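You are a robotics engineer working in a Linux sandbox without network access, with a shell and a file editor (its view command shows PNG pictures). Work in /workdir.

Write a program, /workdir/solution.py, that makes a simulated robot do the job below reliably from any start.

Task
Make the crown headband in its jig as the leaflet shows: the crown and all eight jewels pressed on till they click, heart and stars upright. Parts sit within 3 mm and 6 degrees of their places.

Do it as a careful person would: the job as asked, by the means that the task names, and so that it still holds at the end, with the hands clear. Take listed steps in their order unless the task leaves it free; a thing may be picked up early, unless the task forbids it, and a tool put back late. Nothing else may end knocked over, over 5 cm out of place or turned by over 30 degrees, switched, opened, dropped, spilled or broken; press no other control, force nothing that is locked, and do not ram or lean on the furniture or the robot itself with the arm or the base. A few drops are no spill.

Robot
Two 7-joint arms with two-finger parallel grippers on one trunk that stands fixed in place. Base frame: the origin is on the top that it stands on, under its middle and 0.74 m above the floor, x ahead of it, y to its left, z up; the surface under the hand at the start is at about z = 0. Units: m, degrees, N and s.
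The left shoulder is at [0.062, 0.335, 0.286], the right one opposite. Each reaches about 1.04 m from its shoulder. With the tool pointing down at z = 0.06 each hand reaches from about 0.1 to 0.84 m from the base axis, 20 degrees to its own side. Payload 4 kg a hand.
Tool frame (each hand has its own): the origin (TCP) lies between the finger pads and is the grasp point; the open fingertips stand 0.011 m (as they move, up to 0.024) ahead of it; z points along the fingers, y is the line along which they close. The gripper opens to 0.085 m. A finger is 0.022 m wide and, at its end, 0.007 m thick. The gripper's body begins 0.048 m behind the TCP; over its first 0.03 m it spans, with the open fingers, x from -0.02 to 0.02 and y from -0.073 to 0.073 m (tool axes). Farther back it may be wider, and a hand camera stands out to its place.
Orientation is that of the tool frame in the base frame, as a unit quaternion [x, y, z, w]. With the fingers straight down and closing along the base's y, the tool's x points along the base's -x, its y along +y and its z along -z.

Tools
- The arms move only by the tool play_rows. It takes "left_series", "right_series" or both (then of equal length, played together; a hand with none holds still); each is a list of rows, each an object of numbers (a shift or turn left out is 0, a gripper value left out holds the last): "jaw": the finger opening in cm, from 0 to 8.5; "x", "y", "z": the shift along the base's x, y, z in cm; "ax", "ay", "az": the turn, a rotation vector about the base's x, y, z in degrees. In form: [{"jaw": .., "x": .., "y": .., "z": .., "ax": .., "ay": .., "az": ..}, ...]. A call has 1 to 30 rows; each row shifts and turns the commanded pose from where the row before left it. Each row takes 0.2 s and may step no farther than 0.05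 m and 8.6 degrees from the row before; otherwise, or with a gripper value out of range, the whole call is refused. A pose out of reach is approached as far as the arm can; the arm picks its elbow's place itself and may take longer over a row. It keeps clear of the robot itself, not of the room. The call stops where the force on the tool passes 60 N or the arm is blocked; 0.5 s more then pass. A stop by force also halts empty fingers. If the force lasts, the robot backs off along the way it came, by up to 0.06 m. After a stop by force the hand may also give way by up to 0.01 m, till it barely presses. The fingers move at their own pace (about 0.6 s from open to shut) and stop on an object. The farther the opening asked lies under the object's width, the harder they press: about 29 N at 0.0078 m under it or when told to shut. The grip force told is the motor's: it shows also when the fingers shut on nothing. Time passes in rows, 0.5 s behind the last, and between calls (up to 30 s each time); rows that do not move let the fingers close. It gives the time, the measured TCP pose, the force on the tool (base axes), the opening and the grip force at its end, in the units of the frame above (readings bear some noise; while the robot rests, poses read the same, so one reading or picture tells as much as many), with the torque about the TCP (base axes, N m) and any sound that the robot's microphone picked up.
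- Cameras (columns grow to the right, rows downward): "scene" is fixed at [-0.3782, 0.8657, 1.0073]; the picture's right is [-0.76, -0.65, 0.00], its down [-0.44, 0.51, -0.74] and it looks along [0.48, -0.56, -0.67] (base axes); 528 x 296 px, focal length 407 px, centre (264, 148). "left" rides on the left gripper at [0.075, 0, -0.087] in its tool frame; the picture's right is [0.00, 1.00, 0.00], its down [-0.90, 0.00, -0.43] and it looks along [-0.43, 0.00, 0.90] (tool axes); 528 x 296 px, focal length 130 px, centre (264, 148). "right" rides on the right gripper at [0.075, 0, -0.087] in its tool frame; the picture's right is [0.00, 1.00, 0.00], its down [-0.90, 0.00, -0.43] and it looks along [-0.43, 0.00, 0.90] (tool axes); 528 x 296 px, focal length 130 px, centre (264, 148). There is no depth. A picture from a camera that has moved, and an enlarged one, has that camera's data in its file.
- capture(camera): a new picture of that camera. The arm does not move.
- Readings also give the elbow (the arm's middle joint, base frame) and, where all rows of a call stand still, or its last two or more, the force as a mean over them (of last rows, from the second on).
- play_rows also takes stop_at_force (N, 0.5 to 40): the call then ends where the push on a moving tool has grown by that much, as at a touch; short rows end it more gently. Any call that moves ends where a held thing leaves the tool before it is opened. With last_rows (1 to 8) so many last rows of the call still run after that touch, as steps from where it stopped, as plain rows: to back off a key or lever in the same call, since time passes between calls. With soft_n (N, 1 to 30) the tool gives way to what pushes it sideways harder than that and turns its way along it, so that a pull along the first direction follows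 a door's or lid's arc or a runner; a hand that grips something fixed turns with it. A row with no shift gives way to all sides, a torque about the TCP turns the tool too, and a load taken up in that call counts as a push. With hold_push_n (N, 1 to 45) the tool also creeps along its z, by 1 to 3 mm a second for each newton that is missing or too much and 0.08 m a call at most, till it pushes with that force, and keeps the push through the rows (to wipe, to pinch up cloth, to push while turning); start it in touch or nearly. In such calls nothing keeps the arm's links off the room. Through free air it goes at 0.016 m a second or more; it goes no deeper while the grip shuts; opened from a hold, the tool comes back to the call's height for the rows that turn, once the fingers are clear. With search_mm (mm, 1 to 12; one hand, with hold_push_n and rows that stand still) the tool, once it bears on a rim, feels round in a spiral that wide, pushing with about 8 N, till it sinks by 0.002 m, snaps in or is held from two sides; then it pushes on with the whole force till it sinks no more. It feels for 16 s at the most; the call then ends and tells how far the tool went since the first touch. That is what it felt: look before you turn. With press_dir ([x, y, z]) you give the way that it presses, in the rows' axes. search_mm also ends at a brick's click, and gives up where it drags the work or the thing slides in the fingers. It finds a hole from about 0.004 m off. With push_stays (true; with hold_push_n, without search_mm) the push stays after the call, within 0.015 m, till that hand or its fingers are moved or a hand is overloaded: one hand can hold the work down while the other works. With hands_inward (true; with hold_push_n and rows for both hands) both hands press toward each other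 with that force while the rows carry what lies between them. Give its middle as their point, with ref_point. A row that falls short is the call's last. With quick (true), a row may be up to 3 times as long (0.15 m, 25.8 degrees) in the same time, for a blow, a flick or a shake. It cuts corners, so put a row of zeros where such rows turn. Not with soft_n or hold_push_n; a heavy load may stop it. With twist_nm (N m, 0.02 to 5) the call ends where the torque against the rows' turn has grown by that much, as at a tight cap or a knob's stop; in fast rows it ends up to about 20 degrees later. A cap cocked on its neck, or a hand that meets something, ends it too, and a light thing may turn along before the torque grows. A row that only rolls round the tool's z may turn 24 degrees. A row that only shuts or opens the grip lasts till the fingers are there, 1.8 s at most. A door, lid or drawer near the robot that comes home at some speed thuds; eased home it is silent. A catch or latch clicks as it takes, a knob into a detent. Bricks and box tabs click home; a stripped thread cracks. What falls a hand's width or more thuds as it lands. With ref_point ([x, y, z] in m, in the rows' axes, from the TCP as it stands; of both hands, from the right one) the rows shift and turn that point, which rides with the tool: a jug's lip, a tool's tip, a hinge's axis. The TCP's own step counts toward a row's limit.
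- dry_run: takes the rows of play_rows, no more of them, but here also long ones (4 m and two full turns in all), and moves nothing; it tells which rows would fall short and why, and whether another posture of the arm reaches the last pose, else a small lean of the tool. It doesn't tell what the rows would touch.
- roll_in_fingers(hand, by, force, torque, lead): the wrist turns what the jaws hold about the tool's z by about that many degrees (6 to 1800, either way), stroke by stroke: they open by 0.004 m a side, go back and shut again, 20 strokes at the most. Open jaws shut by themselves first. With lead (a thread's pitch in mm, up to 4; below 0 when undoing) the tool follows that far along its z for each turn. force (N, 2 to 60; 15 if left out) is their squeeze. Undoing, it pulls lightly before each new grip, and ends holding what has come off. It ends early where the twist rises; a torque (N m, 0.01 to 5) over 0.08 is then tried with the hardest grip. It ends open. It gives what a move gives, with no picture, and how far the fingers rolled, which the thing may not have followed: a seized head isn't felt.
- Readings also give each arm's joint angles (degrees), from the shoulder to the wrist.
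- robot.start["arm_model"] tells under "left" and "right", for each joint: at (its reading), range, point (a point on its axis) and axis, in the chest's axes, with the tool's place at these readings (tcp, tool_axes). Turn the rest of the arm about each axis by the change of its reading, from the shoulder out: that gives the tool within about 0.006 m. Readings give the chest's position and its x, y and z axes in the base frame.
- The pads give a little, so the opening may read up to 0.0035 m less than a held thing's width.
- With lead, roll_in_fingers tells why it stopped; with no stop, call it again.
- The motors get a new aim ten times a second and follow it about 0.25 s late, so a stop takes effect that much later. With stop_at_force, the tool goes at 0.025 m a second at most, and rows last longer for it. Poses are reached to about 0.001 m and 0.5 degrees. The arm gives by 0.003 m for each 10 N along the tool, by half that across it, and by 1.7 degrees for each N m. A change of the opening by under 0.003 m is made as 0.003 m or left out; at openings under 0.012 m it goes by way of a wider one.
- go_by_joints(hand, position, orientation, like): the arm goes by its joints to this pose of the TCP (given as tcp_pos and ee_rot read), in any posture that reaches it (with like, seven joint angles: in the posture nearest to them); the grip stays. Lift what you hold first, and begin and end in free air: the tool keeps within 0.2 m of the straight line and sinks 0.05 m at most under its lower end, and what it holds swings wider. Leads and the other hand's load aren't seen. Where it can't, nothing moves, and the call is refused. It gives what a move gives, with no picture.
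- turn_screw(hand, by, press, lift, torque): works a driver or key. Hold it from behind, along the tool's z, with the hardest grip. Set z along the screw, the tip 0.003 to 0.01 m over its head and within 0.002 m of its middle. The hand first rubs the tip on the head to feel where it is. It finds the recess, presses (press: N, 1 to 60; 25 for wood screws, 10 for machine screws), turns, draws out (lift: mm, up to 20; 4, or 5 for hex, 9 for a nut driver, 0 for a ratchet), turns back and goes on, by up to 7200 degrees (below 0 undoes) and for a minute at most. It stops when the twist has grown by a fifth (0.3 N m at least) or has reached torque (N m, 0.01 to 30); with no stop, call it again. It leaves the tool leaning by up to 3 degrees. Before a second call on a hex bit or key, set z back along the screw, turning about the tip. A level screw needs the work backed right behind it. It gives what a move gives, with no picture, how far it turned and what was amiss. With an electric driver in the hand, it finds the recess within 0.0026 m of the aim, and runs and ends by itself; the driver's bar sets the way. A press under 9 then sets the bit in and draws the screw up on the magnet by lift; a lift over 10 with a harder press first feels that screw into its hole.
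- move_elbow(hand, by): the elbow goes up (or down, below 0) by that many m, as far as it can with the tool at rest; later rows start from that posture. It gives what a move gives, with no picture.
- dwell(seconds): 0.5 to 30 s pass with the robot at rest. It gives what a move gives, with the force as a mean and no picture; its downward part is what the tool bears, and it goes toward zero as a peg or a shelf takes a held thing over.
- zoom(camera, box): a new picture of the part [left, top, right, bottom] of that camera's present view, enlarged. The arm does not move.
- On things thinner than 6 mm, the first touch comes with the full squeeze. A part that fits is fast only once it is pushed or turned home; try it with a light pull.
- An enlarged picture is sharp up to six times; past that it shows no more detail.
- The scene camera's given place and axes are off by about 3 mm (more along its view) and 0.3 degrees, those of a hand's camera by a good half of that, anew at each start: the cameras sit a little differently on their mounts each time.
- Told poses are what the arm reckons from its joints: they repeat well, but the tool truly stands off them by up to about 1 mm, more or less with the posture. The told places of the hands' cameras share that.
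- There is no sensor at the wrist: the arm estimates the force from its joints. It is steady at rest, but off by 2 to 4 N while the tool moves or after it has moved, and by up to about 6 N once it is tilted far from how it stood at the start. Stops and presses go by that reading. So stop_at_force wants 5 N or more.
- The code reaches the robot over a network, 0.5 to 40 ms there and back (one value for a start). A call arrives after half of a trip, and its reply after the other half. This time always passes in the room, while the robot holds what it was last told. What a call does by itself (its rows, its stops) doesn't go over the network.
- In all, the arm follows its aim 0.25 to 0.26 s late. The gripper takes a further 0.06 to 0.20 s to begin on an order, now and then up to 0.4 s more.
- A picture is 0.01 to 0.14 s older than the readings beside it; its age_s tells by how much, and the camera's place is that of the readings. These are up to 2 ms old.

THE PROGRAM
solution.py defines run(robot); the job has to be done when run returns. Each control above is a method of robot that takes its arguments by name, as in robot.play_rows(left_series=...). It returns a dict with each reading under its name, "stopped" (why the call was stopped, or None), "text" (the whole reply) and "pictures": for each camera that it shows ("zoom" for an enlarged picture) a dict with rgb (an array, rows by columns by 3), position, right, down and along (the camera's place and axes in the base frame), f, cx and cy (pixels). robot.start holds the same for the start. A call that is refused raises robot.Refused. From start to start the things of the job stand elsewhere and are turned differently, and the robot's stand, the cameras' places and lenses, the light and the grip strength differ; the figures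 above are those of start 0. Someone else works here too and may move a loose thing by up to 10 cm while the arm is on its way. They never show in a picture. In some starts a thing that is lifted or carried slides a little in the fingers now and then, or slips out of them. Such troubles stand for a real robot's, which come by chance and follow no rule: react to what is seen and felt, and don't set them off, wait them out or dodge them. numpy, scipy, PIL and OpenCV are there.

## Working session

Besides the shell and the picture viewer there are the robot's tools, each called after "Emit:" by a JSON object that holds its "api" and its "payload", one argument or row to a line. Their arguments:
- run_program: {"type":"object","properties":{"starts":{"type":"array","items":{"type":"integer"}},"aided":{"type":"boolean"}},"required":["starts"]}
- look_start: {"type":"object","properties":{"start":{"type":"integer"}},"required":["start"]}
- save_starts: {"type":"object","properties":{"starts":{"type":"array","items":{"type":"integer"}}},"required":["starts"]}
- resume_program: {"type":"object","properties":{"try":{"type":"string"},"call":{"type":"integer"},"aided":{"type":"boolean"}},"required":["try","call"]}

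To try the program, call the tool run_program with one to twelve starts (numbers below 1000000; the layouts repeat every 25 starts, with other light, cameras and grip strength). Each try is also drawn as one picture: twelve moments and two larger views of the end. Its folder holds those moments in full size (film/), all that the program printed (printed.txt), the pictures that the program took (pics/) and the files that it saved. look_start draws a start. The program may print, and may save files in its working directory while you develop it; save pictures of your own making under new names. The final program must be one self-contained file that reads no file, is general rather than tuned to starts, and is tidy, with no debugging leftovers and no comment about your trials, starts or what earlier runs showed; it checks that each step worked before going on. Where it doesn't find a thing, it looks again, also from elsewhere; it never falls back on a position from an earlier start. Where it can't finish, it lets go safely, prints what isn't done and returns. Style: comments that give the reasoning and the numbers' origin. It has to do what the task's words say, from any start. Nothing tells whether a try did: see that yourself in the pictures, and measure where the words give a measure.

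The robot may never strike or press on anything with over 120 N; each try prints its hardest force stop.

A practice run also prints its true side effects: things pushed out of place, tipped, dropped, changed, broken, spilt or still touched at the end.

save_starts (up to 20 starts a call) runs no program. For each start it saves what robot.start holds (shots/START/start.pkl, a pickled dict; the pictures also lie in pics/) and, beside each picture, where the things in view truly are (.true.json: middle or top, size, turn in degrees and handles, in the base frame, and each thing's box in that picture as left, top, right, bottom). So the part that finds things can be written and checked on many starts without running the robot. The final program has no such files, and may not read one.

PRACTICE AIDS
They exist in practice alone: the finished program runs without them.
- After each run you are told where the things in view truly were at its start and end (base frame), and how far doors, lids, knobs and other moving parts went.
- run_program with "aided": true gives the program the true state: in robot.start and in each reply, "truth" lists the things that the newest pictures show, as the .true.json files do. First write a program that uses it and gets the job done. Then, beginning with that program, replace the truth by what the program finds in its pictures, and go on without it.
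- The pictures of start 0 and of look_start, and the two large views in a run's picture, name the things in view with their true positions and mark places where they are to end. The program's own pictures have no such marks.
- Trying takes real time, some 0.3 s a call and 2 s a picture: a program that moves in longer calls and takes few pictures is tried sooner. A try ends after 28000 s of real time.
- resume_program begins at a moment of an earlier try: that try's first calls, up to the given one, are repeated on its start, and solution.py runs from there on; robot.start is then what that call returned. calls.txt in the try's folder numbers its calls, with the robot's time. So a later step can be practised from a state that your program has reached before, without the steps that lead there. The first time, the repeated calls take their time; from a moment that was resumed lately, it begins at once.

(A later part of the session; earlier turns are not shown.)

```bash
cd /workdir && cat src/p1_head.py src/p2_parts.py
```

```text
"""Make the crown headband in its jig: the crown first, then the heart, the stars and the round jewels.

The hand cameras are calibrated on their own finger pads. Each part is found by its colour and
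then measured by fitting its known outline to the edges in enlarged pictures: where it lies, how
it sits in the fingers, and where it has to go. A part counts as done when it has clicked and is
seen in its place. A jewel that slips out and falls over is searched for by its edges and tipped
upright on the tray. Lengths are in metres and angles in degrees unless noted.
"""
import re
from itertools import chain, product

import cv2
import numpy as np
from scipy import ndimage
from scipy.optimize import least_squares
from scipy.spatial.transform import Rotation

MM = 0.001


# ---------------------------------------------------------------------------------------------
# Poses, as 4 x 4 matrices
# ---------------------------------------------------------------------------------------------

def pose(position=(0, 0, 0), rotation=np.eye(3)):
    T = np.eye(4)
    T[:3, :3], T[:3, 3] = rotation, position
    return T


def shift(x=0.0, y=0.0, z=0.0):
    return pose((x, y, z))


def turn(axis, degrees):
    return pose(rotation=Rotation.from_euler(axis, degrees, degrees=True).as_matrix())


def nudge(step):
    """The pose for three shifts and a rotation vector in radians."""
    return pose(step[:3], Rotation.from_rotvec(step[3:]).as_matrix())


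def inv(T):
    return np.linalg.inv(T)


def apply(T, points):
    return np.asarray(points, float) @ T[:3, :3].T + T[:3, 3]


def unit(v):
    return v / np.linalg.norm(v, axis=-1, keepdims=True)


def wrap(angle, period=360.0):
    return (angle + period / 2) % period - period / 2


def yaw_of(T):
    return np.degrees(np.arctan2(T[1, 0], T[0, 0]))


def tilt_of(T):
    return np.degrees(np.arccos(np.clip(T[2, 2], -1, 1)))


def turn_between(A, B):
    """Rotation vector in degrees and base axes that takes A's orientation to B's."""
    return Rotation.from_matrix(B[:3, :3] @ A[:3, :3].T).as_rotvec(degrees=True)


def flat(x, y, z, yaw):
    return shift(x, y, z) @ turn('z', yaw)


def raised(T, by):
    return shift(z=by) @ T


def distance(A, B):
    return np.linalg.norm(A[:3, 3] - B[:3, 3])


def angle(A, B):
    return np.linalg.norm(turn_between(A, B))


# The fingers straight down, closing along y, with the camera on the -x side.
DOWN = turn('y', 180)

# ---------------------------------------------------------------------------------------------
# The parts' shapes, measured in rectified close-ups. In each part's frame y points to its top
# as the leaflet draws it, z out of its face, and the outline lies in z = 0.
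# ---------------------------------------------------------------------------------------------

class Outline:
    """Points along edges, each with the edge's direction and the direction out of the shape."""

    def __init__(self, points, along, outward):
        self.points, self.along, self.outward = (np.array(a, float) for a in (points, along, outward))

    @classmethod
    def of_polygon(cls, corners, spacing, margin):
        """Corners in mm, anticlockwise; a margin is left at each corner, where edges blur together."""
        points, along = [], []
        for a, b in zip(corners, np.roll(corners, -1, axis=0)):
            length = np.linalg.norm(b - a)
            count = max(1, round((length - 2 * margin) / spacing))
            for s in margin + (np.arange(count) + 0.5) / count * (length - 2 * margin):
                points.append([*(a + (b - a) * s / length), 0])
                along.append([*((b - a) / length), 0])
        return cls(np.array(points) * MM, along, np.cross(along, [0, 0, 1]))

    def where(self, keep):
        return Outline(self.points[keep], self.along[keep], self.outward[keep])

    def hollow(self):
        return Outline(self.points, self.along, -self.outward)

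    def __add__(self, other):
        return Outline(np.r_[self.points, other.points], np.r_[self.along, other.along],
                       np.r_[self.outward, other.outward])


def mirrored(right_half):
    """The polygon that is symmetric about x = 0, from its right half listed bottom to top."""
    return np.array(right_half + [(-x, y) for x, y in right_half[::-1] if x], float)


def ring(radii, count, centre=(0, 0)):
    """A regular polygon with a corner at the top; with two radii, a star."""
    a = np.radians(90 + 360 * np.arange(count) / count)
    return np.resize(radii, count)[:, None] * np.c_[np.cos(a), np.sin(a)] + centre


# The crown: a plate with five spikes, each ending in a disc. Its frame lies in the top face.
DISCS = [(-60.0, 5.8), (-32.0, 23.8), (0.0, 37.0), (32.0, 23.8), (60.0, 5.8)]
DISC_RADIUS = 8.85
CROWN_ARC_Y = -28.5
CROWN_BODY = mirrored([(10.0, CROWN_ARC_Y), (26.6, -33.2), (41.1, -42.3), DISCS[4], (40.2, -3.8),
                       DISCS[3], (15.0, 9.5), DISCS[2]])
CROWN_POLYGONS = [CROWN_BODY] + [ring(DISC_RADIUS, 24, c) for c in DISCS]
CROWN_THICK, PEGS = 7.0 * MM, 7.0 * MM
BETWEEN_PEGS = (0, -18.0 * MM, 0)


def crown_outline():
    body = Outline.of_polygon(CROWN_BODY, 1.6, 1.5)
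    from_discs = np.linalg.norm(body.points[:, None, :2] / MM - DISCS, axis=2).min(axis=1)
    outline = body.where(from_discs > DISC_RADIUS + 1.5)
    for corners in CROWN_POLYGONS[1:]:
        disc = Outline.of_polygon(corners, 3, 0)
        depth = [cv2.pointPolygonTest(CROWN_BODY.astype(np.float32), tuple(p[:2] / MM), True) for p in disc.points]
        outline += disc.where(np.array(depth) < -1.5)
    return outline


CROWN_OUTLINE = crown_outline()

# The band's tab. Its frame lies in the top face, midway between the two holes.
TAB_Z = 20.0 * MM
HOLE_X = 15.0
TAB_CORNERS = mirrored([(24.0, -8.0), (24.0, 7.0)])
HOLES = [ring(3.05, 16, (x, 0)) for x in (-HOLE_X, HOLE_X)]
BAND = mirrored([(0, -11.5), (16, -14), (31, -22), (45, -37), (54, -57), (56, -78), (52, -100), (41, -123),
                 (44, -125), (55, -102), (60, -78), (57.5, -56), (48, -35), (33, -19), (17, -10.5), (0, -8)])


def tab_outline():
    rim = Outline.of_polygon(TAB_CORNERS, 1.0, 1.5)
    outline = rim.where(rim.outward[:, 1] > -0.5)  # the lower side runs into the band
    for corners in HOLES:
        outline += Outline.of_polygon(corners, 2, 0).hollow()
    return outline


TAB_OUTLINE = tab_outline()
BAND_HUE = 338
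# Where the crown's frame lies when its pegs are home in the holes.
CROWN_SEAT = shift(y=-BETWEEN_PEGS[1], z=7.5 * MM)

# A jewel is a faceted stone on an upright silver setting. Its frame lies over the socket,
# level with the stone's rim; the polygons are that rim.
SETTING = 8.3 * MM
STONE = 3.7 * MM
STUD = 3.7 * MM  # how far a stud of the crown goes into the socket
TRAY_Z = 4.0 * MM
PAD_WIDTH, PAD_THICK = 22.0 * MM, 8.0 * MM


class Grip:
    """The pads laid against a shape: they close along its y turned by angle, across mm to the side."""

    def __init__(self, polygons, angle, across=0.0, cost=0.0):
        edge = np.concatenate([Outline.of_polygon(p, 0.2, 0).points for p in polygons])
        x, y, _ = apply(turn('z', -angle), edge).T
        y = y[np.abs(x - across * MM) < PAD_WIDTH / 2]
        self.angle, self.width, self.cost = angle, np.ptp(y), cost
        self.frame = turn('z', angle) @ shift(across * MM, y.min() + self.width / 2)


class Solid:
    """A jewel in space, about the middle of its setting, to know it by when it lies any way up.

    postures: each (tilt, turn about its own axis) in which it can rest, besides upright and upside down.
    """

    def __init__(self, corners, symmetry, postures):
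        def layer(scale, z):
            return np.c_[corners * scale * MM, np.full(len(corners), z)]

        half, down = SETTING / 2, np.array([0, 0, -1.0])
        self.setting = np.array([layer(1, -half), layer(1, half)])
        self.stone = np.array([layer(0.95, half), layer(0.5, half + STONE)])
        rim, socket = Outline.of_polygon(corners, 1, 0.3), Outline.of_polygon(ring(2, 12), 1, 0)
        sides = Outline.of_polygon(corners, np.inf, 0).outward
        # Points on its edges: place, direction, and the normals of the two faces that meet there.
        edges = [(rim.points - half * down, rim.along, rim.outward, unit(rim.outward - down)),
                 (rim.points + half * down, rim.along, rim.outward, down),
                 (socket.points + half * down, socket.along, down, down)]
        edges += [(layer(1, z * half), down, sides, np.roll(sides, 1, axis=0)) for z in np.linspace(-0.75, 0.75, 5)]
        self.points, self.along, *self.faces = np.concatenate([np.broadcast_arrays(*e) for e in edges], axis=1)
        self.rests = [turn('z', a) @ turn('x', tilt) for tilt in (0, 180) for a in range(0, symmetry, 6)]
        self.rests += [turn('z', a) @ turn('x', tilt) @ turn('z', b) for tilt, b in postures for a in range(0, 360, 10)]

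    def height(self, T):
        """How far the middle is over the ground when the jewel is turned like T."""
        return -(np.r_[self.setting, self.stone] @ T[2, :3]).min()


class Kind:
    """A kind of part. Its sides go down by thick; rest_z is its frame's usual height at the start."""

    def __init__(self, name, hue, polygons, outline, symmetry, thick, rest_z, grips, solid=None):
        self.name, self.hue, self.polygons, self.outline, self.solid = name, hue, polygons, outline, solid
        self.symmetry, self.thick, self.rest_z = symmetry, thick, rest_z
        self.grips = [Grip(polygons, *grip) for grip in grips]
        self.radius = np.linalg.norm(outline.points, axis=1).max()


def jewel(name, hue, corners, symmetry, grips, postures):
    return Kind(name, hue, [corners], Outline.of_polygon(corners, 0.6, 0.7), symmetry, SETTING, TRAY_Z + SETTING, grips,
                Solid(corners, symmetry, postures))


# Each spike of the crown stands square on a piece of its arc, which gives five grips. The outer
# ones cost more: the crown tends to pivot in them when it is pressed.
CROWN = Kind('crown', None, CROWN_POLYGONS, CROWN_OUTLINE, 360, CROWN_THICK, 18 * MM,
             [(0, 0, 0), (-15.8, 25, 3), (15.8, -25, 3), (-32.1, 48, 8), (32.1, -48, 8)])
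# The jewels are held point against two points, or by a flat: either way they can't turn.
# They can rest on each side that lies under their middle, and a round one on a facet too.
HEART = jewel('red heart', 358, mirrored([(0, -11.8), (6.0, -6.8), (10.6, -1.05), (11.75, 3.75), (9.3, 8.6),
                                          (4.85, 9.4), (0, 5.6)]), 360, [(0,), (51.3, 0, 6), (-51.3, 0, 6)],
              [(90, side) for side in (51.3, -51.3, 116.8, -116.8, 180)])
STAR = jewel('blue star', 212, ring((11.3, 6.3), 10), 72, [(0,)], [(90, 0)])
PURPLE, PINK, GREEN = (jewel(name + ' round jewel', hue, ring(7.7, 10), 36, [(18,)], [(90, 18), (141, 18)])
                       for name, hue in (('purple', 268), ('pink', 340), ('green', 110)))
JEWELS = [HEART, STAR, PURPLE, PINK, GREEN]

# The leaflet's steps 3, 4 and 5 in their order: which jewel goes on which stud of the crown (mm).
STEPS = [(HEART, (0.0, -8.0)), (STAR, (-30.0, -17.1)), (STAR, (30.0, -17.1)), (PURPLE, DISCS[2]),
         (PINK, DISCS[1]), (PINK, DISCS[3]), (GREEN, DISCS[0]), (GREEN, DISCS[4])]

# The leaflet stands like an easel. Its frame lies in the middle of its front bottom edge, with y
# pointing back. It is known by where its face is coloured and where blank (mm across, mm up).
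LEAFLET_HALF_WIDTH, LEAFLET_HEIGHT, LEAFLET_DEPTH, LEAFLET_SLOPE = 0.21, 0.265, 0.195, 60.0
LEAFLET_COLOURED = [(-148, 228), (-48, 214), (15, 178), (45, 175), (80, 170), (52, 203), (158, 215), (88, 258),
                    (190, 258), (-150, 75), (-40, 98), (-8, 92), (128, 87), (-140, 131)]
LEAFLET_BLANK = [(-152, 185), (-57, 168), (147, 168), (-160, 32), (-35, 42), (128, 42), (-90, 110), (35, 50),
                 (75, 70), (185, 70), (-70, 255), (30, 245), (135, 288), (60, 20), (-90, 20), (190, 20)]
```

```bash
cd /workdir && cat src/p3_vision.py
```

```text
# ---------------------------------------------------------------------------------------------
# Pictures
# ---------------------------------------------------------------------------------------------

WIDTH, HEIGHT = 528, 296
# The hand camera's nominal frame (right, down, along) in the tool frame.
CAMERA = pose((0.075, 0, -0.087), unit(np.array([[0, 1, 0], [-0.903, 0, -0.43], [-0.43, 0, 0.903]])).T)


def told_frame(picture):
    u, _, v = np.linalg.svd(np.c_[picture['right'], picture['down'], picture['along']])
    return pose(picture['position'], u @ v)


def white_balance(rgb):
    """Gains that make the table and walls grey; they fill most of a wide picture."""
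    pixels = rgb.reshape(-1, 3).astype(np.float32)
    top = pixels.max(axis=1)
    plain = (top > 60) & (top < 245) & (top - pixels.min(axis=1) < 0.25 * top)
    if plain.sum() < 500:
        return np.ones(3, np.float32)
    return 1 / np.median(pixels[plain] / pixels[plain].mean(axis=1, keepdims=True), axis=0)


def ramp(x, zero, one):
    return np.clip((x - zero) / (one - zero), 0, 1)


class View:
    """A picture and the frame of its camera. For a hand camera, also the tool's pose and opening."""

    def __init__(self, picture, frame, gains, tool=None, opening=None):
        self.frame, self.tool, self.opening = frame, tool, opening
        self.f, self.centre = picture['f'], np.array([picture['cx'], picture['cy']])
        self.rgb = picture['rgb'].astype(np.float32) * gains
        self.glare = ramp(picture['rgb'][..., :2].min(axis=2).astype(np.float32), 225, 245)
        self.clipped = ramp(picture['rgb'].max(axis=2).astype(np.float32), 238, 250)
        self.hue, saturation, self.value = cv2.split(cv2.cvtColor(cv2.GaussianBlur(self.rgb, (0, 0), 0.7),
                                                                  cv2.COLOR_RGB2HSV))
        # Near black, grain alone would give a strong colour.
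        self.saturation = saturation * self.value / (self.value + 8)

    @property
    def eye(self):
        return self.frame[:3, 3]

    def project(self, points):
        p = (np.asarray(points) - self.eye) @ self.frame[:3, :3]
        return self.centre + self.f * p[..., :2] / np.maximum(p[..., 2:], 1e-3)

    def inside(self, uv, border=2):
        return ((uv > border) & (uv < np.array(self.rgb.shape[1::-1]) - border)).all(axis=-1)

    def sample(self, image, uv, border=cv2.BORDER_CONSTANT):
        uv = (uv - 0.5).astype(np.float32)  # a pixel's middle lies at +0.5
        return cv2.remap(image, uv[..., 0], uv[..., 1], cv2.INTER_LINEAR, borderMode=border)

    def colour(self, hue):
        """0 to 1: how far each pixel has this clear hue. The greys and the wood have none.

        Overexposure pales a colour and moves its hue on, away from the nearest of red, green and
        blue; purple is allowed 12 degrees, or it would meet pink. A glint within a colour counts too.
        """
        drift = min(wrap(hue, 120), 12) * self.clipped / 2
        off = np.abs(wrap(self.hue - hue - drift)) - np.abs(drift)
        share = ramp(off, 24, 12) * ramp(self.saturation * (1 + 0.4 * self.clipped), 0.18, 0.38)
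        return np.maximum(share, ndimage.binary_fill_holes(share > 0.3) & (share <= 0.3))

    def wood(self):
        return ramp(np.abs(self.hue - 32), 22, 12) * ramp(self.saturation, 0.18, 0.3)

    def gold(self):
        """Gold has the wood's hue but twice its saturation; where it mirrors a lamp it burns out."""
        deep = ramp(np.abs(self.hue - 42), 26, 16) * ramp(self.saturation, 0.52, 0.66)
        burnt = self.glare * (0.6 + 0.4 * ramp(self.saturation, 0.1, 0.25))
        return np.maximum(deep, burnt).astype(np.float32)


# ---------------------------------------------------------------------------------------------
# Finding things roughly
# ---------------------------------------------------------------------------------------------

def plan_grid(plane, half, step):
    """Points on a square in a frame's xy plane; columns run along its x and rows along its y."""
    ticks = np.arange(-round(half / step), round(half / step) + 1) * step
    x, y = np.meshgrid(ticks, ticks)
    return apply(plane, np.dstack([x, y, 0 * x]))


def stencil(polygons, yaw, step, rim):
    """A kernel that gives the mean inside the shape less the mean in a rim around it."""
    reach = int((max(np.linalg.norm(p, axis=1).max() for p in polygons) * MM + rim) / step) + 2
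    fine = np.zeros((3 * (2 * reach + 1),) * 2, np.uint8)
    for p in polygons:
        corners = (p @ turn('z', yaw)[:2, :2].T * MM / step + reach) * 3 + 1
        cv2.fillPoly(fine, [np.round(corners * 16).astype(np.int32)], 1, shift=4)
    around = (fine == 0) & (cv2.distanceTransform(1 - fine, cv2.DIST_L2, 3) < 3 * rim / step)
    kernel = fine / fine.sum() - around / around.sum()
    return cv2.resize(kernel.astype(np.float32), None, fx=1 / 3, fy=1 / 3, interpolation=cv2.INTER_AREA) * 9


def match_shape(plan, plane, step, polygons, yaws, rim, count=1, apart=0.015):
    """The best places of a shape in a map sampled on plan_grid: a list of (score, pose)."""
    scores = np.array([cv2.filter2D(plan, -1, stencil(polygons, yaw, step, rim), borderType=cv2.BORDER_CONSTANT)
                       for yaw in yaws])
    best, middle, found = scores.max(axis=0), len(plan) // 2, []
    for _ in range(count):
        row, col = np.unravel_index(best.argmax(), best.shape)
        yaw = yaws[scores[:, row, col].argmax()]
        found.append((float(best[row, col]), plane @ flat((col - middle) * step, (row - middle) * step, 0, yaw)))
        cv2.circle(best, (int(col), int(row)), int(apart / step), -1, -1)
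    return found


def on_leaflet(spots):
    return apply(turn('x', LEAFLET_SLOPE), np.c_[np.array(spots) * MM, np.zeros(len(spots))])


def find_tab(views):
    """The tab's pose, roughly, or None. The leaflet draws the band too, but only the real one lies on wood."""
    plane, step = shift(0.3, 0, TAB_Z), 3 * MM
    grid, plan = plan_grid(plane, 0.55, step), 0
    for view in views:
        uv = view.project(grid)
        wood = cv2.GaussianBlur(view.sample(view.wood(), uv), (0, 0), 0.015 / step)
        plan = plan + view.sample(view.colour(BAND_HUE), uv) * ramp(wood, 0.15, 0.45) / len(views)
    (score, tab), (rival, _) = match_shape(plan, plane, step, [BAND, TAB_CORNERS], np.arange(0, 360, 6), 6 * MM, 2, 0.1)
    return tab if score > max(0.12, 1.6 * rival) else None


def find_leaflet(views, tab):
    """The leaflet's pose, or None: where its coloured spots fall on colour and its blank ones on white.

    It stands behind the jig and faces it.
    """
    spots = on_leaflet(LEAFLET_COLOURED + LEAFLET_BLANK)
    count, ground = len(LEAFLET_COLOURED), tab @ shift(z=-TAB_Z)
    maps = [(ndimage.gaussian_filter(ramp(v.saturation, 0.12, 0.35), 2),
             ndimage.gaussian_filter(ramp(v.saturation, 0.3, 0.12) * ramp(v.value, 60, 130), 2)) for v in views]

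    def search(xs, ys, yaws):
        places = np.array([(x, y, 0) for x in xs for y in ys])
        results = []
        for yaw in yaws:
            points = apply(ground, places[:, None] + apply(turn('z', yaw), spots))
            normal = (ground @ turn('z', yaw) @ turn('x', LEAFLET_SLOPE))[:3, 2]
            score = 0
            for view, (coloured, blank) in zip(views, maps):
                uv = view.project(points)
                facing = ramp(unit(view.eye - points.mean(axis=1)) @ normal, 0.15, 0.4)
                score = score + facing * (view.sample(coloured, uv[:, :count]).mean(axis=1)
                                          * view.sample(blank, uv[:, count:]).mean(axis=1))
            results.append((score.max(), *places[score.argmax(), :2], yaw))
        return max(results)

    _, x, y, yaw = search(np.arange(-0.25, 0.25, 0.007), np.arange(0.05, 0.3, 0.007), np.arange(-36, 37, 3))
    around = np.linspace(-0.008, 0.008, 9)
    score, x, y, yaw = search(x + around, y + around, yaw + np.arange(-3, 4))
    return ground @ flat(x, y, 0, yaw) if score > 0.25 else None


def leaflet_face(leaflet):
    """Many points, because a part of the leaflet may lie behind a camera."""
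    top = LEAFLET_HEIGHT / np.tan(np.radians(LEAFLET_SLOPE))
    return apply(leaflet, [(x * LEAFLET_HALF_WIDTH, s * top, s * LEAFLET_HEIGHT)
                           for x in np.linspace(-1, 1, 15) for s in np.linspace(0, 1, 12)])


def hull_of(kind, T):
    """Points a little outside a part at T."""
    return np.concatenate([apply(T, kind.outline.points[::3] + 3 * MM * kind.outline.outward[::3] + (0, 0, z))
                           for z in (-kind.thick, STONE)])


def without(view, solids):
    """A picture mask that leaves out these convex solids, each given by points."""
    mask = np.ones(view.value.shape, np.float32)
    for points in solids:
        points = points[(points - view.eye) @ view.frame[:3, 2] > 0.02]
        if len(points) > 2:
            cv2.fillConvexPoly(mask, cv2.convexHull(view.project(points).clip(-5000, 5000).astype(np.int32)), 0)
    return mask


def search_views(views, ignored, feature, plane, half, step, polygons, yaws, rim, count=1):
    """match_shape in each of the views, without the ignored solids; the best (score, pose) come first."""
    grid, found = plan_grid(plane, half, step), []
    for view in views:
        plan = view.sample(feature(view).astype(np.float32) * without(view, ignored), view.project(grid))
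        found += match_shape(plan, plane, step, polygons, yaws, rim, count)
    return sorted(found, key=lambda f: -f[0])


# ---------------------------------------------------------------------------------------------
# Measuring things by their edges
# ---------------------------------------------------------------------------------------------

def find_edges(view, T, outline, reach, strength):
    """Look across each edge point of the outline at pose T, up to reach pixels to either side.

    strength turns colour profiles (inside to outside) into edge strengths. Returns the edge's
    place in the picture, the outward direction there, and whether an edge was found.
    """
    points = apply(T, outline.points)
    uv = view.project(points)
    along = unit(view.project(points + 1e-4 * outline.along @ T[:3, :3].T) - uv)
    across = np.c_[along[:, 1], -along[:, 0]]
    outward = view.project(points + 1e-4 * outline.outward @ T[:3, :3].T) - uv
    across *= np.sign((outward * across).sum(axis=1))[:, None]
    step, pad = 0.25, 10
    offsets = np.arange(-round(reach / step) - pad, round(reach / step) + pad + 1) * step
    line = uv[:, None] + offsets[:, None] * across[:, None]
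    profile = sum(view.sample(view.rgb, line + side * along[:, None], cv2.BORDER_REPLICATE) for side in (-1, 0, 1)) / 3
    s = strength(profile)
    peak = s[:, pad:-pad].argmax(axis=1) + pad
    before, top, after = (s[np.arange(len(s)), peak + k] for k in (-1, 0, 1))
    offset = offsets[peak] + step * 0.5 * (before - after) / np.minimum(before - 2 * top + after, -1e-6)
    # 1.5 grey levels a pixel is about the most that grain alone gives after this smoothing.
    found = (top >= before) & (top >= after) & (top > 1.5) & view.inside(uv, 3)
    return uv + np.where(found, offset, 0)[:, None] * across, across, found


def slope(profile):
    """Change per pixel along profiles that are sampled four times a pixel."""
    return 4 * ndimage.gaussian_filter1d(profile, 3, axis=1, order=1)


def any_edge(profile):
    return np.linalg.norm(slope(profile), axis=2)


def gold_edge(profile):
    """Where gold ends. It tells gold from wood, but lies up to two pixels toward the darker side."""
    red, blue = profile[..., 0], profile[..., 2]
    return -200 * slope((red - blue) / (red + blue + 20))


def hue_edge(hue):
    """Where a hue ends; blind to the white glints on the rims."""
    axis = cv2.cvtColor(np.float32([[[hue, 1, 1]]]), cv2.COLOR_HSV2RGB)[0, 0]
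    axis = unit(axis - axis.mean())
    return lambda profile: -slope(profile @ axis)


def fit_outline(views, T, outline, stages, leeway, usable=None):
    """Move pose T till the outline lies on the edges in all views.

    stages: (reach in m, strength) from coarse to fine. leeway: how far T is expected to be off,
    in mm along and degrees about its own axes. usable(view, T): which points can be seen.
    Returns the pose and the share of the usable points that have an edge within 0.35 mm.
    """
    scale = np.r_[np.array(leeway[:3]) * MM, np.radians(leeway[3:])]
    x = np.zeros(6)
    for reach, strength in stages:
        now, seen, total = T @ nudge(x * scale), [], 0
        for view in views:
            keep = view.inside(view.project(apply(now, outline.points)), 3)
            if usable:
                keep &= usable(view, now)
            if keep.sum() < 5:
                continue
            part = outline.where(keep)
            per_metre = view.f / max(0.02, (now[:3, 3] - view.eye) @ view.frame[:3, 2])
            uv, across, found = find_edges(view, now, part, max(1.5, reach * per_metre), strength)
            seen.append((view, part.points[found], uv[found], across[found] / per_metre))
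            total += keep.sum()
        if sum(len(s[1]) for s in seen) < 12:
            return T, 0.0

        def misses(x):
            at = T @ nudge(x * scale)
            return np.concatenate([((v.project(apply(at, p)) - uv) * across).sum(axis=1) for v, p, uv, across in seen])

        # Neighbouring points err together, so all of them count as about 25 independent ones.
        noise, weight = max(0.12 * MM, reach / 5), 25 / sum(len(s[1]) for s in seen)

        def residuals(x):
            r = misses(x) / noise
            return np.r_[np.sign(r) * np.sqrt(weight * np.log1p(r * r)), x * min(1.0, 0.12 * MM / noise) ** 0.5]

        x = least_squares(residuals, x, method='lm', max_nfev=120).x
    return T @ nudge(x * scale), float((np.abs(misses(x)) < 0.35 * MM).sum() / total)


def hidden_by_hand(view, points):
    """Which points a finger covers: the line of sight passes its 22 mm width beside the gap."""
    eye, p = apply(inv(view.tool), view.eye), apply(inv(view.tool), points)
    near, far = (eye + np.clip((x - eye[0]) / np.minimum(p[:, :1] - eye[0], -1e-6), 0, 1) * (p - eye)
                 for x in (0.012, -0.012))
    beside = np.maximum(np.abs(near[:, 1]), np.abs(far[:, 1])) > view.opening / 2 - 1 * MM
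    return (p[:, 0] < 0.012) & (near[:, 2] < tip_ahead(view.opening) + 1.5 * MM) & beside


def colour_map(kind):
    return View.gold if kind is CROWN else lambda view: view.colour(kind.hue)


def match_part(view, kind, guess, spread, ignored=()):
    """The best (score, pose) of a part within about spread of the guess, at any turn."""
    step, rim = (2 * MM, 8 * MM) if kind is CROWN else (0.7 * MM, 3 * MM)
    return search_views([view], ignored, colour_map(kind), guess @ turn('z', -yaw_of(guess)), kind.radius + spread, step,
                        kind.polygons, np.arange(0, kind.symmetry, 6), rim)[0]


def onto_plane(T, point, normal, view):
    """T moved along the line of sight till it lies in this plane."""
    sight = T[:3, 3] - view.eye
    return pose(sight * ((point - T[:3, 3]) @ normal) / (sight @ normal)) @ T


def at_height(T, z, view):
    return onto_plane(T, np.array([0, 0, z]), np.array([0, 0, 1]), view)


def hidden_by_jewels(view, T, points, jewels):
    """Which points of the crown at T lie behind one of its jewels, each taken as a round post."""
    eye, hidden = apply(inv(T), view.eye), np.zeros(len(points), bool)
    for kind, place in jewels:
        for height in (0.5 * SETTING, SETTING, SETTING + STONE):
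            passing = points + (eye - points) * height / eye[2]
            hidden |= np.linalg.norm(passing[:, :2] - place[:2, 3], axis=1) < kind.radius + 0.7 * MM
    return hidden


def fit_part(views, kind, guess, reach, leeway, jewels=()):
    """fit_outline for a part whose edges lie within reach of the guess."""
    def usable(view, T):
        points = apply(T, kind.outline.points)
        facing = (unit(view.eye - points) * (kind.outline.outward @ T[:3, :3].T)).sum(axis=1)
        # Where the camera sees the crown's side, gold meets gold. A stone's far facets, seen at a
        # grazing angle, mirror what lies behind them. Neither edge can be trusted.
        trusted = facing < 0.07 if kind is CROWN else facing > -0.28
        return trusted & ~hidden_by_hand(view, points) & ~hidden_by_jewels(view, T, kind.outline.points, jewels)

    reaches = [r * MM for r in (9, 6, 4, 2.5, 1.5, 1.0, 0.7, 0.7) if r * MM <= reach]
    if kind is CROWN:
        stages = [(r, gold_edge if r > 2 * MM else any_edge) for r in reaches]
    else:
        stages = [(r, hue_edge(kind.hue)) for r in reaches]
    return fit_outline(views, guess, kind.outline, stages, leeway, usable)


def silhouette(layers, size):
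    """The mask of a solid between two polygons, which are given in pixels."""
    mask, (a, b) = np.zeros((size, size), np.uint8), np.round(layers * 16).astype(np.int32)
    for face in [a, b] + [np.array([a[i - 1], a[i], b[i], b[i - 1]]) for i in range(len(a))]:
        cv2.fillPoly(mask, [face], 1, shift=4)
    return mask > 0


def match_solid(view, kind, guess, spread, ignored=()):
    """The best (score, pose) of a jewel within spread of the guess and at its height, lying any way up.

    Upside down it shows no colour, so the score is mostly how well the picture's edges run along
    its own: 0.4 to 0.7 on a jewel, and under 0.3 on the jig, its bolts and the tray.
    """
    solid, step, reach = kind.solid, 0.4 * MM, 40
    sight = guess[:3, 3] - view.eye
    far, right = np.linalg.norm(sight), unit(np.cross(view.frame[:3, 1], sight))
    plane = pose(guess[:3, 3], np.c_[right, np.cross(sight / far, right), sight / far])
    uv = view.project(plan_grid(plane, spread + reach * step, step))
    patch = view.sample(view.rgb, uv, cv2.BORDER_REPLICATE)
    gradient = sum(way * ndimage.gaussian_filter(patch, (0.8, 0.8, 0), order=order)
                   for way, order in ((1, (0, 1, 0)), (1j, (1, 0, 0))))
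    # Squaring doubles a direction's angle, so it no longer matters which side of an edge is the lighter.
    edges = (gradient ** 2).mean(axis=2) / ((np.abs(gradient) ** 2).mean(axis=2) + 3 ** 2)
    edges = ndimage.gaussian_filter(edges * view.sample(without(view, ignored), uv), 0.9)
    hues = {other: view.sample(view.colour(other.hue).astype(np.float32), uv) for other in JEWELS}
    coloured = np.max(list(hues.values()), axis=0)
    maps = [m.astype(np.float32) for m in (edges.real, edges.imag, 0.75 * hues[kind] - 0.5 * coloured - 0.15, -0.5 * coloured)]
    found = []
    for rest in solid.rests:
        T = inv(plane) @ pose(guess[:3, 3]) @ rest

        def pixels(points):
            p = apply(T, points)
            return reach + p[..., :2] * far / (far + p[..., 2:]) / step

        shown = np.max(np.dot(solid.faces, -T[2, :3]), axis=0) > 0.1
        at = pixels(solid.points[shown])
        along = (pixels(solid.points[shown] + MM * solid.along[shown]) - at) @ (1, 1j)
        kernel = np.zeros((2 * reach + 1,) * 2, complex)
        np.add.at(kernel, tuple(np.round(at[:, ::-1]).astype(int).T), -along ** 2 / (np.abs(along) + 1e-9) / np.abs(along).sum())
        stone, setting = (silhouette(pixels(layers), len(kernel)) for layers in (solid.stone, solid.setting))
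        stone, setting = (stone, setting & ~stone) if T[2, 2] < 0 else (stone & ~setting, setting)
        kernels = [kernel.real, kernel.imag] + [mask / (mask.sum() + 60) for mask in (stone, setting)]  # a sliver counts less
        scores = sum(cv2.filter2D(m, -1, k.astype(np.float32)) for m, k in zip(maps, kernels))[reach:-reach, reach:-reach]
        row, col = np.subtract(np.unravel_index(scores.argmax(), scores.shape), len(scores) // 2)
        found.append((float(scores.max()), pose(apply(plane, (col * step, row * step, 0))) @ rest))
    score, T = max(found, key=lambda f: f[0])
    return score, at_height(T, guess[2, 3], view)


def crossing(sightings):
    """The point nearest to the lines of sight to these (pose, view)."""
    sights = [unit(T[:3, 3] - view.eye) for T, view in sightings]
    across = [np.eye(3) - np.outer(sight, sight) for sight in sights]
    return np.linalg.solve(sum(across), sum(a @ view.eye for a, (_, view) in zip(across, sightings)))


def pad_outline(half_gap):
    """Edges of the open finger pads as the hand's camera sees them, in the tool frame.

    They come from a joint fit to many cameras' pictures. Each edge's outward direction points
    from its darker to its lighter side: the pad is black, its flank grey, the room lighter.
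    """
    edges = [((11, 2.5, 7.0), (11, 5.5, 7.0), (0, 0, 1), 5),  # the flank's tip
             ((11, 6.65, -24), (11, 6.65, 0), (0, -1, 0), 14),  # the flank's outer edge
             ((11, 1.54, -24), (11, 1.54, 5), (0, 1, 0), 14),  # the flank's inner edge
             ((11, 2.5, -26.9), (11, 6.0, -26.9), (0, 0, 1), 5),  # the flank's root
             ((-11, 0.09, -20), (-11, 0.09, 3), (-1, 0, 0), 12),  # the pad's far edge
             ((-5, 0, 10.4), (5, 0, 10.4), (0, 0, 1), 8)]  # the pad's tip
    points, along, outward = [], [], []
    for side in ([1, 1, 1], [1, -1, 1]):
        for a, b, lighter, count in edges:
            points += list((np.linspace(a, b, count) * MM + [0, half_gap, 0]) * side)
            along += [unit(np.subtract(b, a) * side)] * count
            outward += [np.multiply(lighter, side)] * count
    return Outline(points, along, outward)


def calibrate_mount(picture, opening):
    """The camera's true frame in the tool frame, from a picture of the open fingers, and the fit's quality."""
    view, pads = View(picture, CAMERA, np.ones(3, np.float32)), pad_outline(opening / 2)
    # The mount is off by 1.5 mm or so: try shifts up to four times that for contrast across the edges.
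    grey = cv2.GaussianBlur(view.rgb.mean(axis=2), (0, 0), 1)
    ticks = np.arange(-6, 6.1, 0.5) * MM
    shifts = np.array([(x, y, z) for x in ticks for y in ticks for z in ticks])
    light, dark = (view.sample(grey, view.project(shifts[:, None] + pads.points + side * 0.8 * MM * pads.outward))
                   for side in (1, -1))
    start = pose(shifts[(light - dark).clip(-15, 15).sum(axis=1).argmax()])
    stages = [(reach * MM, lambda profile: slope(profile.mean(axis=2))) for reach in (1.2, 0.8, 0.5, 0.5)]
    T, quality = fit_outline([view], start, pads, stages, (10, 10, 10, 0.6, 0.6, 0.6))
    return inv(T) @ CAMERA, quality
```

```bash
cd /workdir && cat src/p4_arm.py; cat build.sh; cat my/dbg.py
```

```text
# ---------------------------------------------------------------------------------------------
# The arms
# ---------------------------------------------------------------------------------------------

# Link lengths from the arm model: shoulder to elbow, elbow to wrist, wrist to TCP.
UPPER_ARM, FOREARM, WRIST_TO_TCP = 0.4208, 0.3145, 0.3095
# The elbow's stop keeps the wrist 0.243 m from the shoulder; stretched it reaches 0.735 m.
WRIST_RANGE = (0.256, 0.715)
FULL_OPENING = 0.085
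# The hand as balls in the tool frame (x, y, z, radius): fingers, knuckles, body, wrist, camera.
HAND_BALLS = np.array([(0, s * 0.045, -0.005, 0.016) for s in (-1, 1)] + [(0, s * 0.052, -0.06, 0.024) for s in (-1, 1)]
                      + [(0, 0, -z, 0.048) for z in (0.11, 0.17, 0.24, 0.31)] + [(0.08, 0, -0.10, 0.032)])


class Trouble(Exception):
    """A step has not worked."""


def tip_ahead(opening):
    """How far the fingertips stand ahead of the TCP. They swing on 57 mm links, from 10.4 mm when open."""
    return np.sqrt(0.05715 ** 2 - (opening / 2 - 0.0052) ** 2) - 0.0329


def lowest_corner(tool, opening):
    return apply(tool, [(side * PAD_WIDTH / 2, 0, tip_ahead(opening)) for side in (-1, 1)])[:, 2].min()


class Arm:
    """One arm with its gripper and camera."""

    def __init__(self, robot, side):
        self.robot, self.side = robot, side
        model = robot.start['arm_model'][side]
        self.chest = pose(robot.start['chest position'], np.array(robot.start['chest axes']).T)
        self.axes, self.points = unit(np.array(model['axis'], float)), np.array(model['point'], float)
        self.model_joints = np.array(model['at'])
        self.model_tool = pose(model['tcp'], np.array(model['tool_axes']).T)
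        self.shoulder = apply(self.chest, (*self.points[0, :2], self.points[1, 2]))
        # Stretched upward, the joints turn about z and y alternately; the two arms differ in sign.
        links = self.links(np.zeros(7))
        self.signs = np.sign([(T[:3, :3] @ axis).sum() for T, axis in zip(links, self.axes)])
        self.mount, self.gains, self.focal = CAMERA, np.ones(3, np.float32), robot.start['pictures'][side]['f']
        self.read(robot.start)
        self.aim, self.clicked = self.tool, False

    def links(self, joints):
        T, frames = self.chest, []
        for axis, point, angle in zip(self.axes, self.points, np.radians(joints - self.model_joints)):
            T = T @ pose(point) @ nudge(np.r_[0, 0, 0, axis * angle]) @ pose(-point)
            frames.append(T)
        return frames

    def tool_at(self, joints):
        return self.links(joints)[-1] @ self.model_tool

    def joints_for(self, T):
        """Joint angles with the elbow straight up, or None where T is out of reach or near a stop."""
        wrist = apply(T, (0, 0, -WRIST_TO_TCP)) - self.shoulder
        far = np.linalg.norm(wrist)
        if not WRIST_RANGE[0] < far < WRIST_RANGE[1]:
            return None
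        swing = np.degrees(np.arctan2(wrist[1], wrist[0]))
        lift = np.degrees(np.arccos(wrist[2] / far)
                          - np.arccos((UPPER_ARM ** 2 + far ** 2 - FOREARM ** 2) / (2 * UPPER_ARM * far)))
        bend = np.degrees(np.arccos((far ** 2 - UPPER_ARM ** 2 - FOREARM ** 2) / (2 * UPPER_ARM * FOREARM)))
        rest = inv(turn('z', swing) @ turn('y', lift + bend)) @ T @ turn('z', 180)
        twist, tip, roll = Rotation.from_matrix(rest[:3, :3]).as_euler('ZYZ', degrees=True)
        if abs(roll) > 160 or abs(twist) > 80 or not 10 < tip < 110:
            return None
        return self.signs * [swing, lift, 0, bend, twist, tip, roll]

    def body(self, T, joints, hand=HAND_BALLS):
        """The arm as balls in the base frame, with its tool at T. The links are 9 cm thick."""
        swing, lift = (self.signs * joints)[:2]
        elbow = self.shoulder + apply(turn('z', swing) @ turn('y', lift), (0, 0, UPPER_ARM))
        links = np.r_[np.linspace(self.shoulder, elbow, 8)[3:], np.linspace(elbow, apply(T, (0, 0, -WRIST_TO_TCP)), 7)[1:-1]]
        return np.r_[np.c_[links, np.full(len(links), 0.045)], np.c_[apply(T, hand[:, :3]), hand[:, 3]]]

    def lifted(self, T, height):
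        """T raised to this height, or as near to it as the arm reaches."""
        for rise in np.arange(height - T[2, 3], 0.005, -0.015):
            if self.joints_for(raised(T, rise)) is not None:
                return raised(T, rise)
        return T

    def read(self, reply):
        self.reply = reply
        self.tool = pose(reply[self.side + '_tcp_pos'], Rotation.from_quat(reply[self.side + '_ee_rot']).as_matrix())
        self.opening = reply[self.side + '_width']
        self.force = np.array(reply[self.side + '_ft_force'])
        self.joints = np.array(reply[self.side + '_joint angles'])

    def play(self, rows, **options):
        """Play rows; True if they ran to their end. A stop leaves the commanded pose where the tool is."""
        self.read(self.robot.play_rows(**{self.side + '_series': rows}, **options))
        for sound in re.findall(r'\b(snap|click|pop)', self.reply['text']):
            self.clicked = sound != 'pop'  # a fit that springs open again pops
        if self.reply['stopped']:
            self.aim = self.tool
        return not self.reply['stopped']

    def move(self, goal, step=0.02, opening=None, **options):
        """Go straight to goal in rows of this length, and let the arm settle there."""
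        way, rotation = goal[:3, 3] - self.aim[:3, 3], turn_between(self.aim, goal)
        count = int(np.clip(np.ceil(max(np.linalg.norm(way) / step, np.linalg.norm(rotation) / 5)), 1, 29))
        row = dict(zip(('x', 'y', 'z', 'ax', 'ay', 'az'), (np.r_[100 * way, rotation] / count).tolist()))
        if opening is not None:
            row['jaw'] = 100 * float(opening)
        self.aim = goal
        return self.play([row] * count + [{'z': 0.0}], **options)

    def grip(self, opening):
        return self.play([{'jaw': 100 * float(opening)}, {'z': 0.0}, {'z': 0.0}])

    def touch_down(self, height, depths):
        """Sink to these depths under a height (mm) till the tool is held up; False if it never is."""
        lag = (self.tool - self.aim)[2, 3]
        for depth in depths:
            self.move(raised(self.aim, height - depth * MM - self.aim[2, 3]), 0.002)
            # A lag of 1.3 mm is a push of about 3 N, and more than the joints' sticking gives.
            if (self.tool - self.aim)[2, 3] > lag + 1.3 * MM:
                return True
        return False

    def swing_to(self, goal):
        """Go by the joints. Long turns in rows would let the elbow drift down toward the table."""
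        self.read(self.robot.go_by_joints(
            hand=self.side, position=goal[:3, 3].tolist(), like=self.joints_for(goal).tolist(),
            orientation=Rotation.from_matrix(goal[:3, :3]).as_quat().tolist()))
        self.aim = goal
        return self.play([{'z': 0.0}]) and np.linalg.norm(self.tool[:3, 3] - goal[:3, 3]) < 5 * MM

    def view_of(self, picture):
        # The told camera axes give the tool's orientation to more digits than its quaternion does.
        tool = pose(self.tool[:3, 3], (told_frame(picture) @ inv(CAMERA))[:3, :3])
        return View(picture, tool @ self.mount, self.gains, tool, self.opening)

    def look_around(self):
        picture = self.robot.capture(camera=self.side)['pictures'][self.side]
        self.gains = white_balance(picture['rgb'])
        return self.view_of(picture)

    def zoom(self, middle, factor):
        half = np.array([WIDTH, HEIGHT]) / (2 * factor)
        middle = np.clip(middle, half, (WIDTH, HEIGHT) - half)
        box = np.r_[middle - half, middle + half].clip(0, (WIDTH, HEIGHT) * 2)
        return self.robot.zoom(camera=self.side, box=box.tolist())['pictures']['zoom']

    def look_at(self, T, half_x, half_y):
        """The largest picture of a rectangle about frame T; beyond six times it would gain nothing."""
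        p = apply(inv(self.tool @ self.mount) @ T, [(i * half_x, j * half_y, 0) for i in (-1, 1) for j in (-1, 1)])
        uv = self.focal * p[:, :2] / np.maximum(p[:, 2:], 0.01) + (WIDTH / 2, HEIGHT / 2)
        factor = np.clip(((WIDTH, HEIGHT) / (np.ptp(uv, axis=0) + 4)).min(), 1, 6)
        return self.view_of(self.zoom((uv.min(axis=0) + uv.max(axis=0)) / 2, factor))

    def calibrate(self):
        """Measure the camera's mount on the open fingers, which lie just under the picture's middle."""
        mount, quality = calibrate_mount(self.zoom((WIDTH / 2, HEIGHT / 2 + 51), 3), self.opening)
        if quality > 0.6:
            self.mount = mount
        return quality > 0.6


def gap_between(some, others):
    """The narrowest gap between two sets of balls."""
    return (np.linalg.norm(some[:, None, :3] - others[:, :3], axis=2) - some[:, 3:] - others[:, 3]).min()


class Room:
    """What the arms have to keep clear of: the leaflet, the walls, the camera pole and their own bases."""

    # The jig stands square on a bench in a corner. Pictures put the walls this far right of its tab and behind it.
    WALLS = np.array([0.66, 0.42])

    def __init__(self, tab, leaflet, arms):
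        self.to_tab, self.to_leaflet = inv(tab), inv(leaflet)
        # Upright cylinders (x, y, radius, height): the pole's foot, the pole, the two bases.
        self.posts = np.array([(0, 0, 0.065, 0.10), (0, 0, 0.025, 1.0)]
                              + [(*arm.shoulder[:2], 0.05, 0.33) for arm in arms])

    def clearance(self, balls):
        centres = balls[:, :3]
        x, y, z = apply(self.to_leaflet, centres).T
        slope = np.radians(LEAFLET_SLOPE)
        leaflet = np.max([z * np.cos(slope) - y * np.sin(slope), np.abs(x) - LEAFLET_HALF_WIDTH,
                          z - LEAFLET_HEIGHT, y - LEAFLET_DEPTH], axis=0)
        posts = np.maximum(np.linalg.norm(centres[:, None, :2] - self.posts[:, :2], axis=2) - self.posts[:, 2],
                           centres[:, 2:] - self.posts[:, 3])
        walls = self.WALLS - apply(self.to_tab, centres)[:, :2]
        return (np.c_[leaflet, posts, walls].min(axis=1) - balls[:, 3]).min()

#!/bin/bash
cd /workdir
if [ "$1" = final ]; then cat src/p[1-9]*.py > solution.py; else cat src/p[1-9]*.py my/dbg.py "$@" > solution.py; fi
python3 -m py_compile solution.py && wc -l solution.py

# ---- debugging wrappers (not part of the final program) ----
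import pickle, sys, time
np.set_printoptions(suppress=True, linewidth=200, precision=2)
NOISE = ('left_', 'right_', 'chest', 't:', 'left joints', 'right joints', 'head pan', 'hardest press', 'stops so far')
LOG = open('log.txt', 'w'); FITS = []
def P(*a): print(*a, file=LOG, flush=True)
def show(T): return f"{(T[:3,3]*1000).round(1)} yaw {yaw_of(T):.1f} tilt {min(tilt_of(T),180-tilt_of(T)):.1f}"
def diff(A, B):
    D = inv(B) @ A
    return f"{(D[:3,3]*1000).round(2)} {Rotation.from_matrix(D[:3,:3]).as_rotvec(degrees=True).round(2)}"
def slim(v): return dict(rgb=(v.rgb.clip(0, 255) + .5).astype(np.uint8), frame=v.frame, tool=v.tool, opening=v.opening, f=v.f, centre=v.centre)
_fit = fit_part
def fit_part(views, kind, guess, reach, leeway, *a):
    T, q = _fit(views, kind, guess, reach, leeway, *a); who = sys._getframe(1).f_code.co_name
    P(f'   fit#{len(FITS)} {who} {kind.name[:6]} n={len(views)} q={q:.2f} d={diff(T, guess)} | {show(T)}')
    for v in views:
        if not hasattr(v, 'slim'): v.slim = slim(v)
    FITS.append((who, kind.name, [v.slim for v in views], guess, reach, leeway, T, q))
    return T, q
_match = match_part
def match_part(view, kind, guess, spread, *a):
    s, T = _match(view, kind, guess, spread, *a); P(f'   match {s:.2f} {show(T)}'); return s, T
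_play = Arm.play
def play(self, rows, **o):
    ok = _play(self, rows, **o); t = self.reply['text']
    who = sys._getframe(2).f_code.co_name
    if who == 'press': P(f'      aim {self.aim[2,3]*1000:.1f} at {(self.tool[:3,3]*1000).round(1)} F {self.force} w {self.opening*1000:.1f}', 'SNAP' if 'heard' in t else '')
    extra = [l for l in t.split('\n') if not l.startswith(NOISE) and 'heard: snap' != l.strip()]
    if extra or (who != 'press' and 'heard' in t): P('   !!', who, self.reply['t'], [l[:150] for l in t.split('\n') if not l.startswith(NOISE)])
    return ok
Arm.play = play
def _wrap(name, fmt):
    f = getattr(Job, name)
    def g(self, *a, **k):
        try: r = f(self, *a, **k)
        except Exception as e:
            if name in ('pick', 'place', 'locate', 'survey', 'let_go', 'inspect', 'tip_up'): P(' TROUBLE', name, repr(e)[:200], f"t={self.arm.reply['t']}")
            raise
        P(fmt(self, r, *a)); return r
    setattr(Job, name, g)
_wrap('survey', lambda s, r: f'survey leaflet {show(s.leaflet)} tab {show(s.tab)} mounts {[diff(a.mount, CAMERA) for a in s.arms]}')
_wrap('locate', lambda s, r, k, *a: f'== {k.name} t={s.arm.reply["t"]} {None if r[0] is None else show(r[0])} {"FALLEN" if r[1] else ""}')
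_wrap('choose_tipping', lambda s, r, *a: f'  tipping {r[0].arm.side} w {r[0].grip.width*1000:.1f} take {show(r[0].part @ r[0].hold)} down {show(r[1])}')
_wrap('tip_up', lambda s, r, *a: f'  tipped part {show(s.plan.part)} held {s.plan.held_at*1000:.1f} t={s.arm.reply["t"]}')
_ms = match_solid
def match_solid(view, kind, guess, spread, *a):
    s, T = _ms(view, kind, guess, spread, *a); P(f'   solid#{len(FITS)} {s:.2f} {(T[:3,3]*1000).round(1)} tilt {tilt_of(T):.0f} spread {spread}')
    FITS.append(('solid', kind.name, [slim(view)], guess, spread, a, T, s)); return s, T
_wrap('choose', lambda s, r, *a: f'  plan {r.arm.side} across {r.kind.grips.index(r.grip)} tool {show(r.part @ r.hold)} spin {yaw_of(r.spin):.0f} gap {[round(s.room.clearance(r.arm.body(T, r.arm.joints_for(T))) * 1000) for T in (r.part @ r.hold, a[2] @ r.spin @ r.hold)]}')
_wrap('measure_tab', lambda s, r, *a: f'  tab {show(s.tab)}')
_wrap('pick', lambda s, r, *a: f'  picked w {r.arm.opening*1000:.1f}/{r.grip.width*1000:.1f} grip {r.arm.reply[r.arm.side + "_grip_force"]}')
_wrap('place', lambda s, r, *a: f'  placed t={s.arm.reply["t"]}')
_wrap('let_go', lambda s, r, *a: f'  let go')
_swing = Arm.swing_to
def swing_to(self, goal):
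    go = self.robot.go_by_joints
    def spy(**k):
        r = go(**k)
        if r['stopped'] or 'heard' in r['text']: P('   !! swing', r['t'], r[self.side + '_tcp_pos'], [l[:150] for l in r['text'].split('\n') if not l.startswith(NOISE)])
        return r
    class R:
        def __getattr__(s, n): return spy if n == 'go_by_joints' else getattr(real, n)
    real, self.robot = self.robot, R()
    try: return _swing(self, goal)
    finally: self.robot = real
Arm.swing_to = swing_to
_press = Job.press
_line = Job.line_up; HOME = [None]
def line_up(arm, home):
    HOME[0] = home; return _line(arm, home)
def press(arm, aim, *a):
    home = HOME[0] if HOME[0] is not None else arm.tool; HOME[0] = None
    P(f'    home {(home[:3,3]*1000).round(1)} q {arm.joints}'); r = _press(arm, aim, *a); P(f'    PRESS {arm.clicked} {((arm.tool-home)[:3,3]*1000).round(1)}'); return r
Job.press = staticmethod(press); Job.line_up = staticmethod(line_up)
_feel = Job.feel_height
def feel_height(plan, view):
    z = plan.part[2, 3]; _feel(plan, view); P(f'   felt {plan.part[2,3]*1000:.1f} (seen {z*1000:.1f}) tool over goal {(plan.arm.tool - plan.part @ plan.hold)[2,3]*1000:.1f}')
Job.feel_height = staticmethod(feel_height)
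_run = run
def run(robot):
    try: _run(robot)
    finally: pickle.dump(FITS, open('fits.pkl', 'wb'))
```

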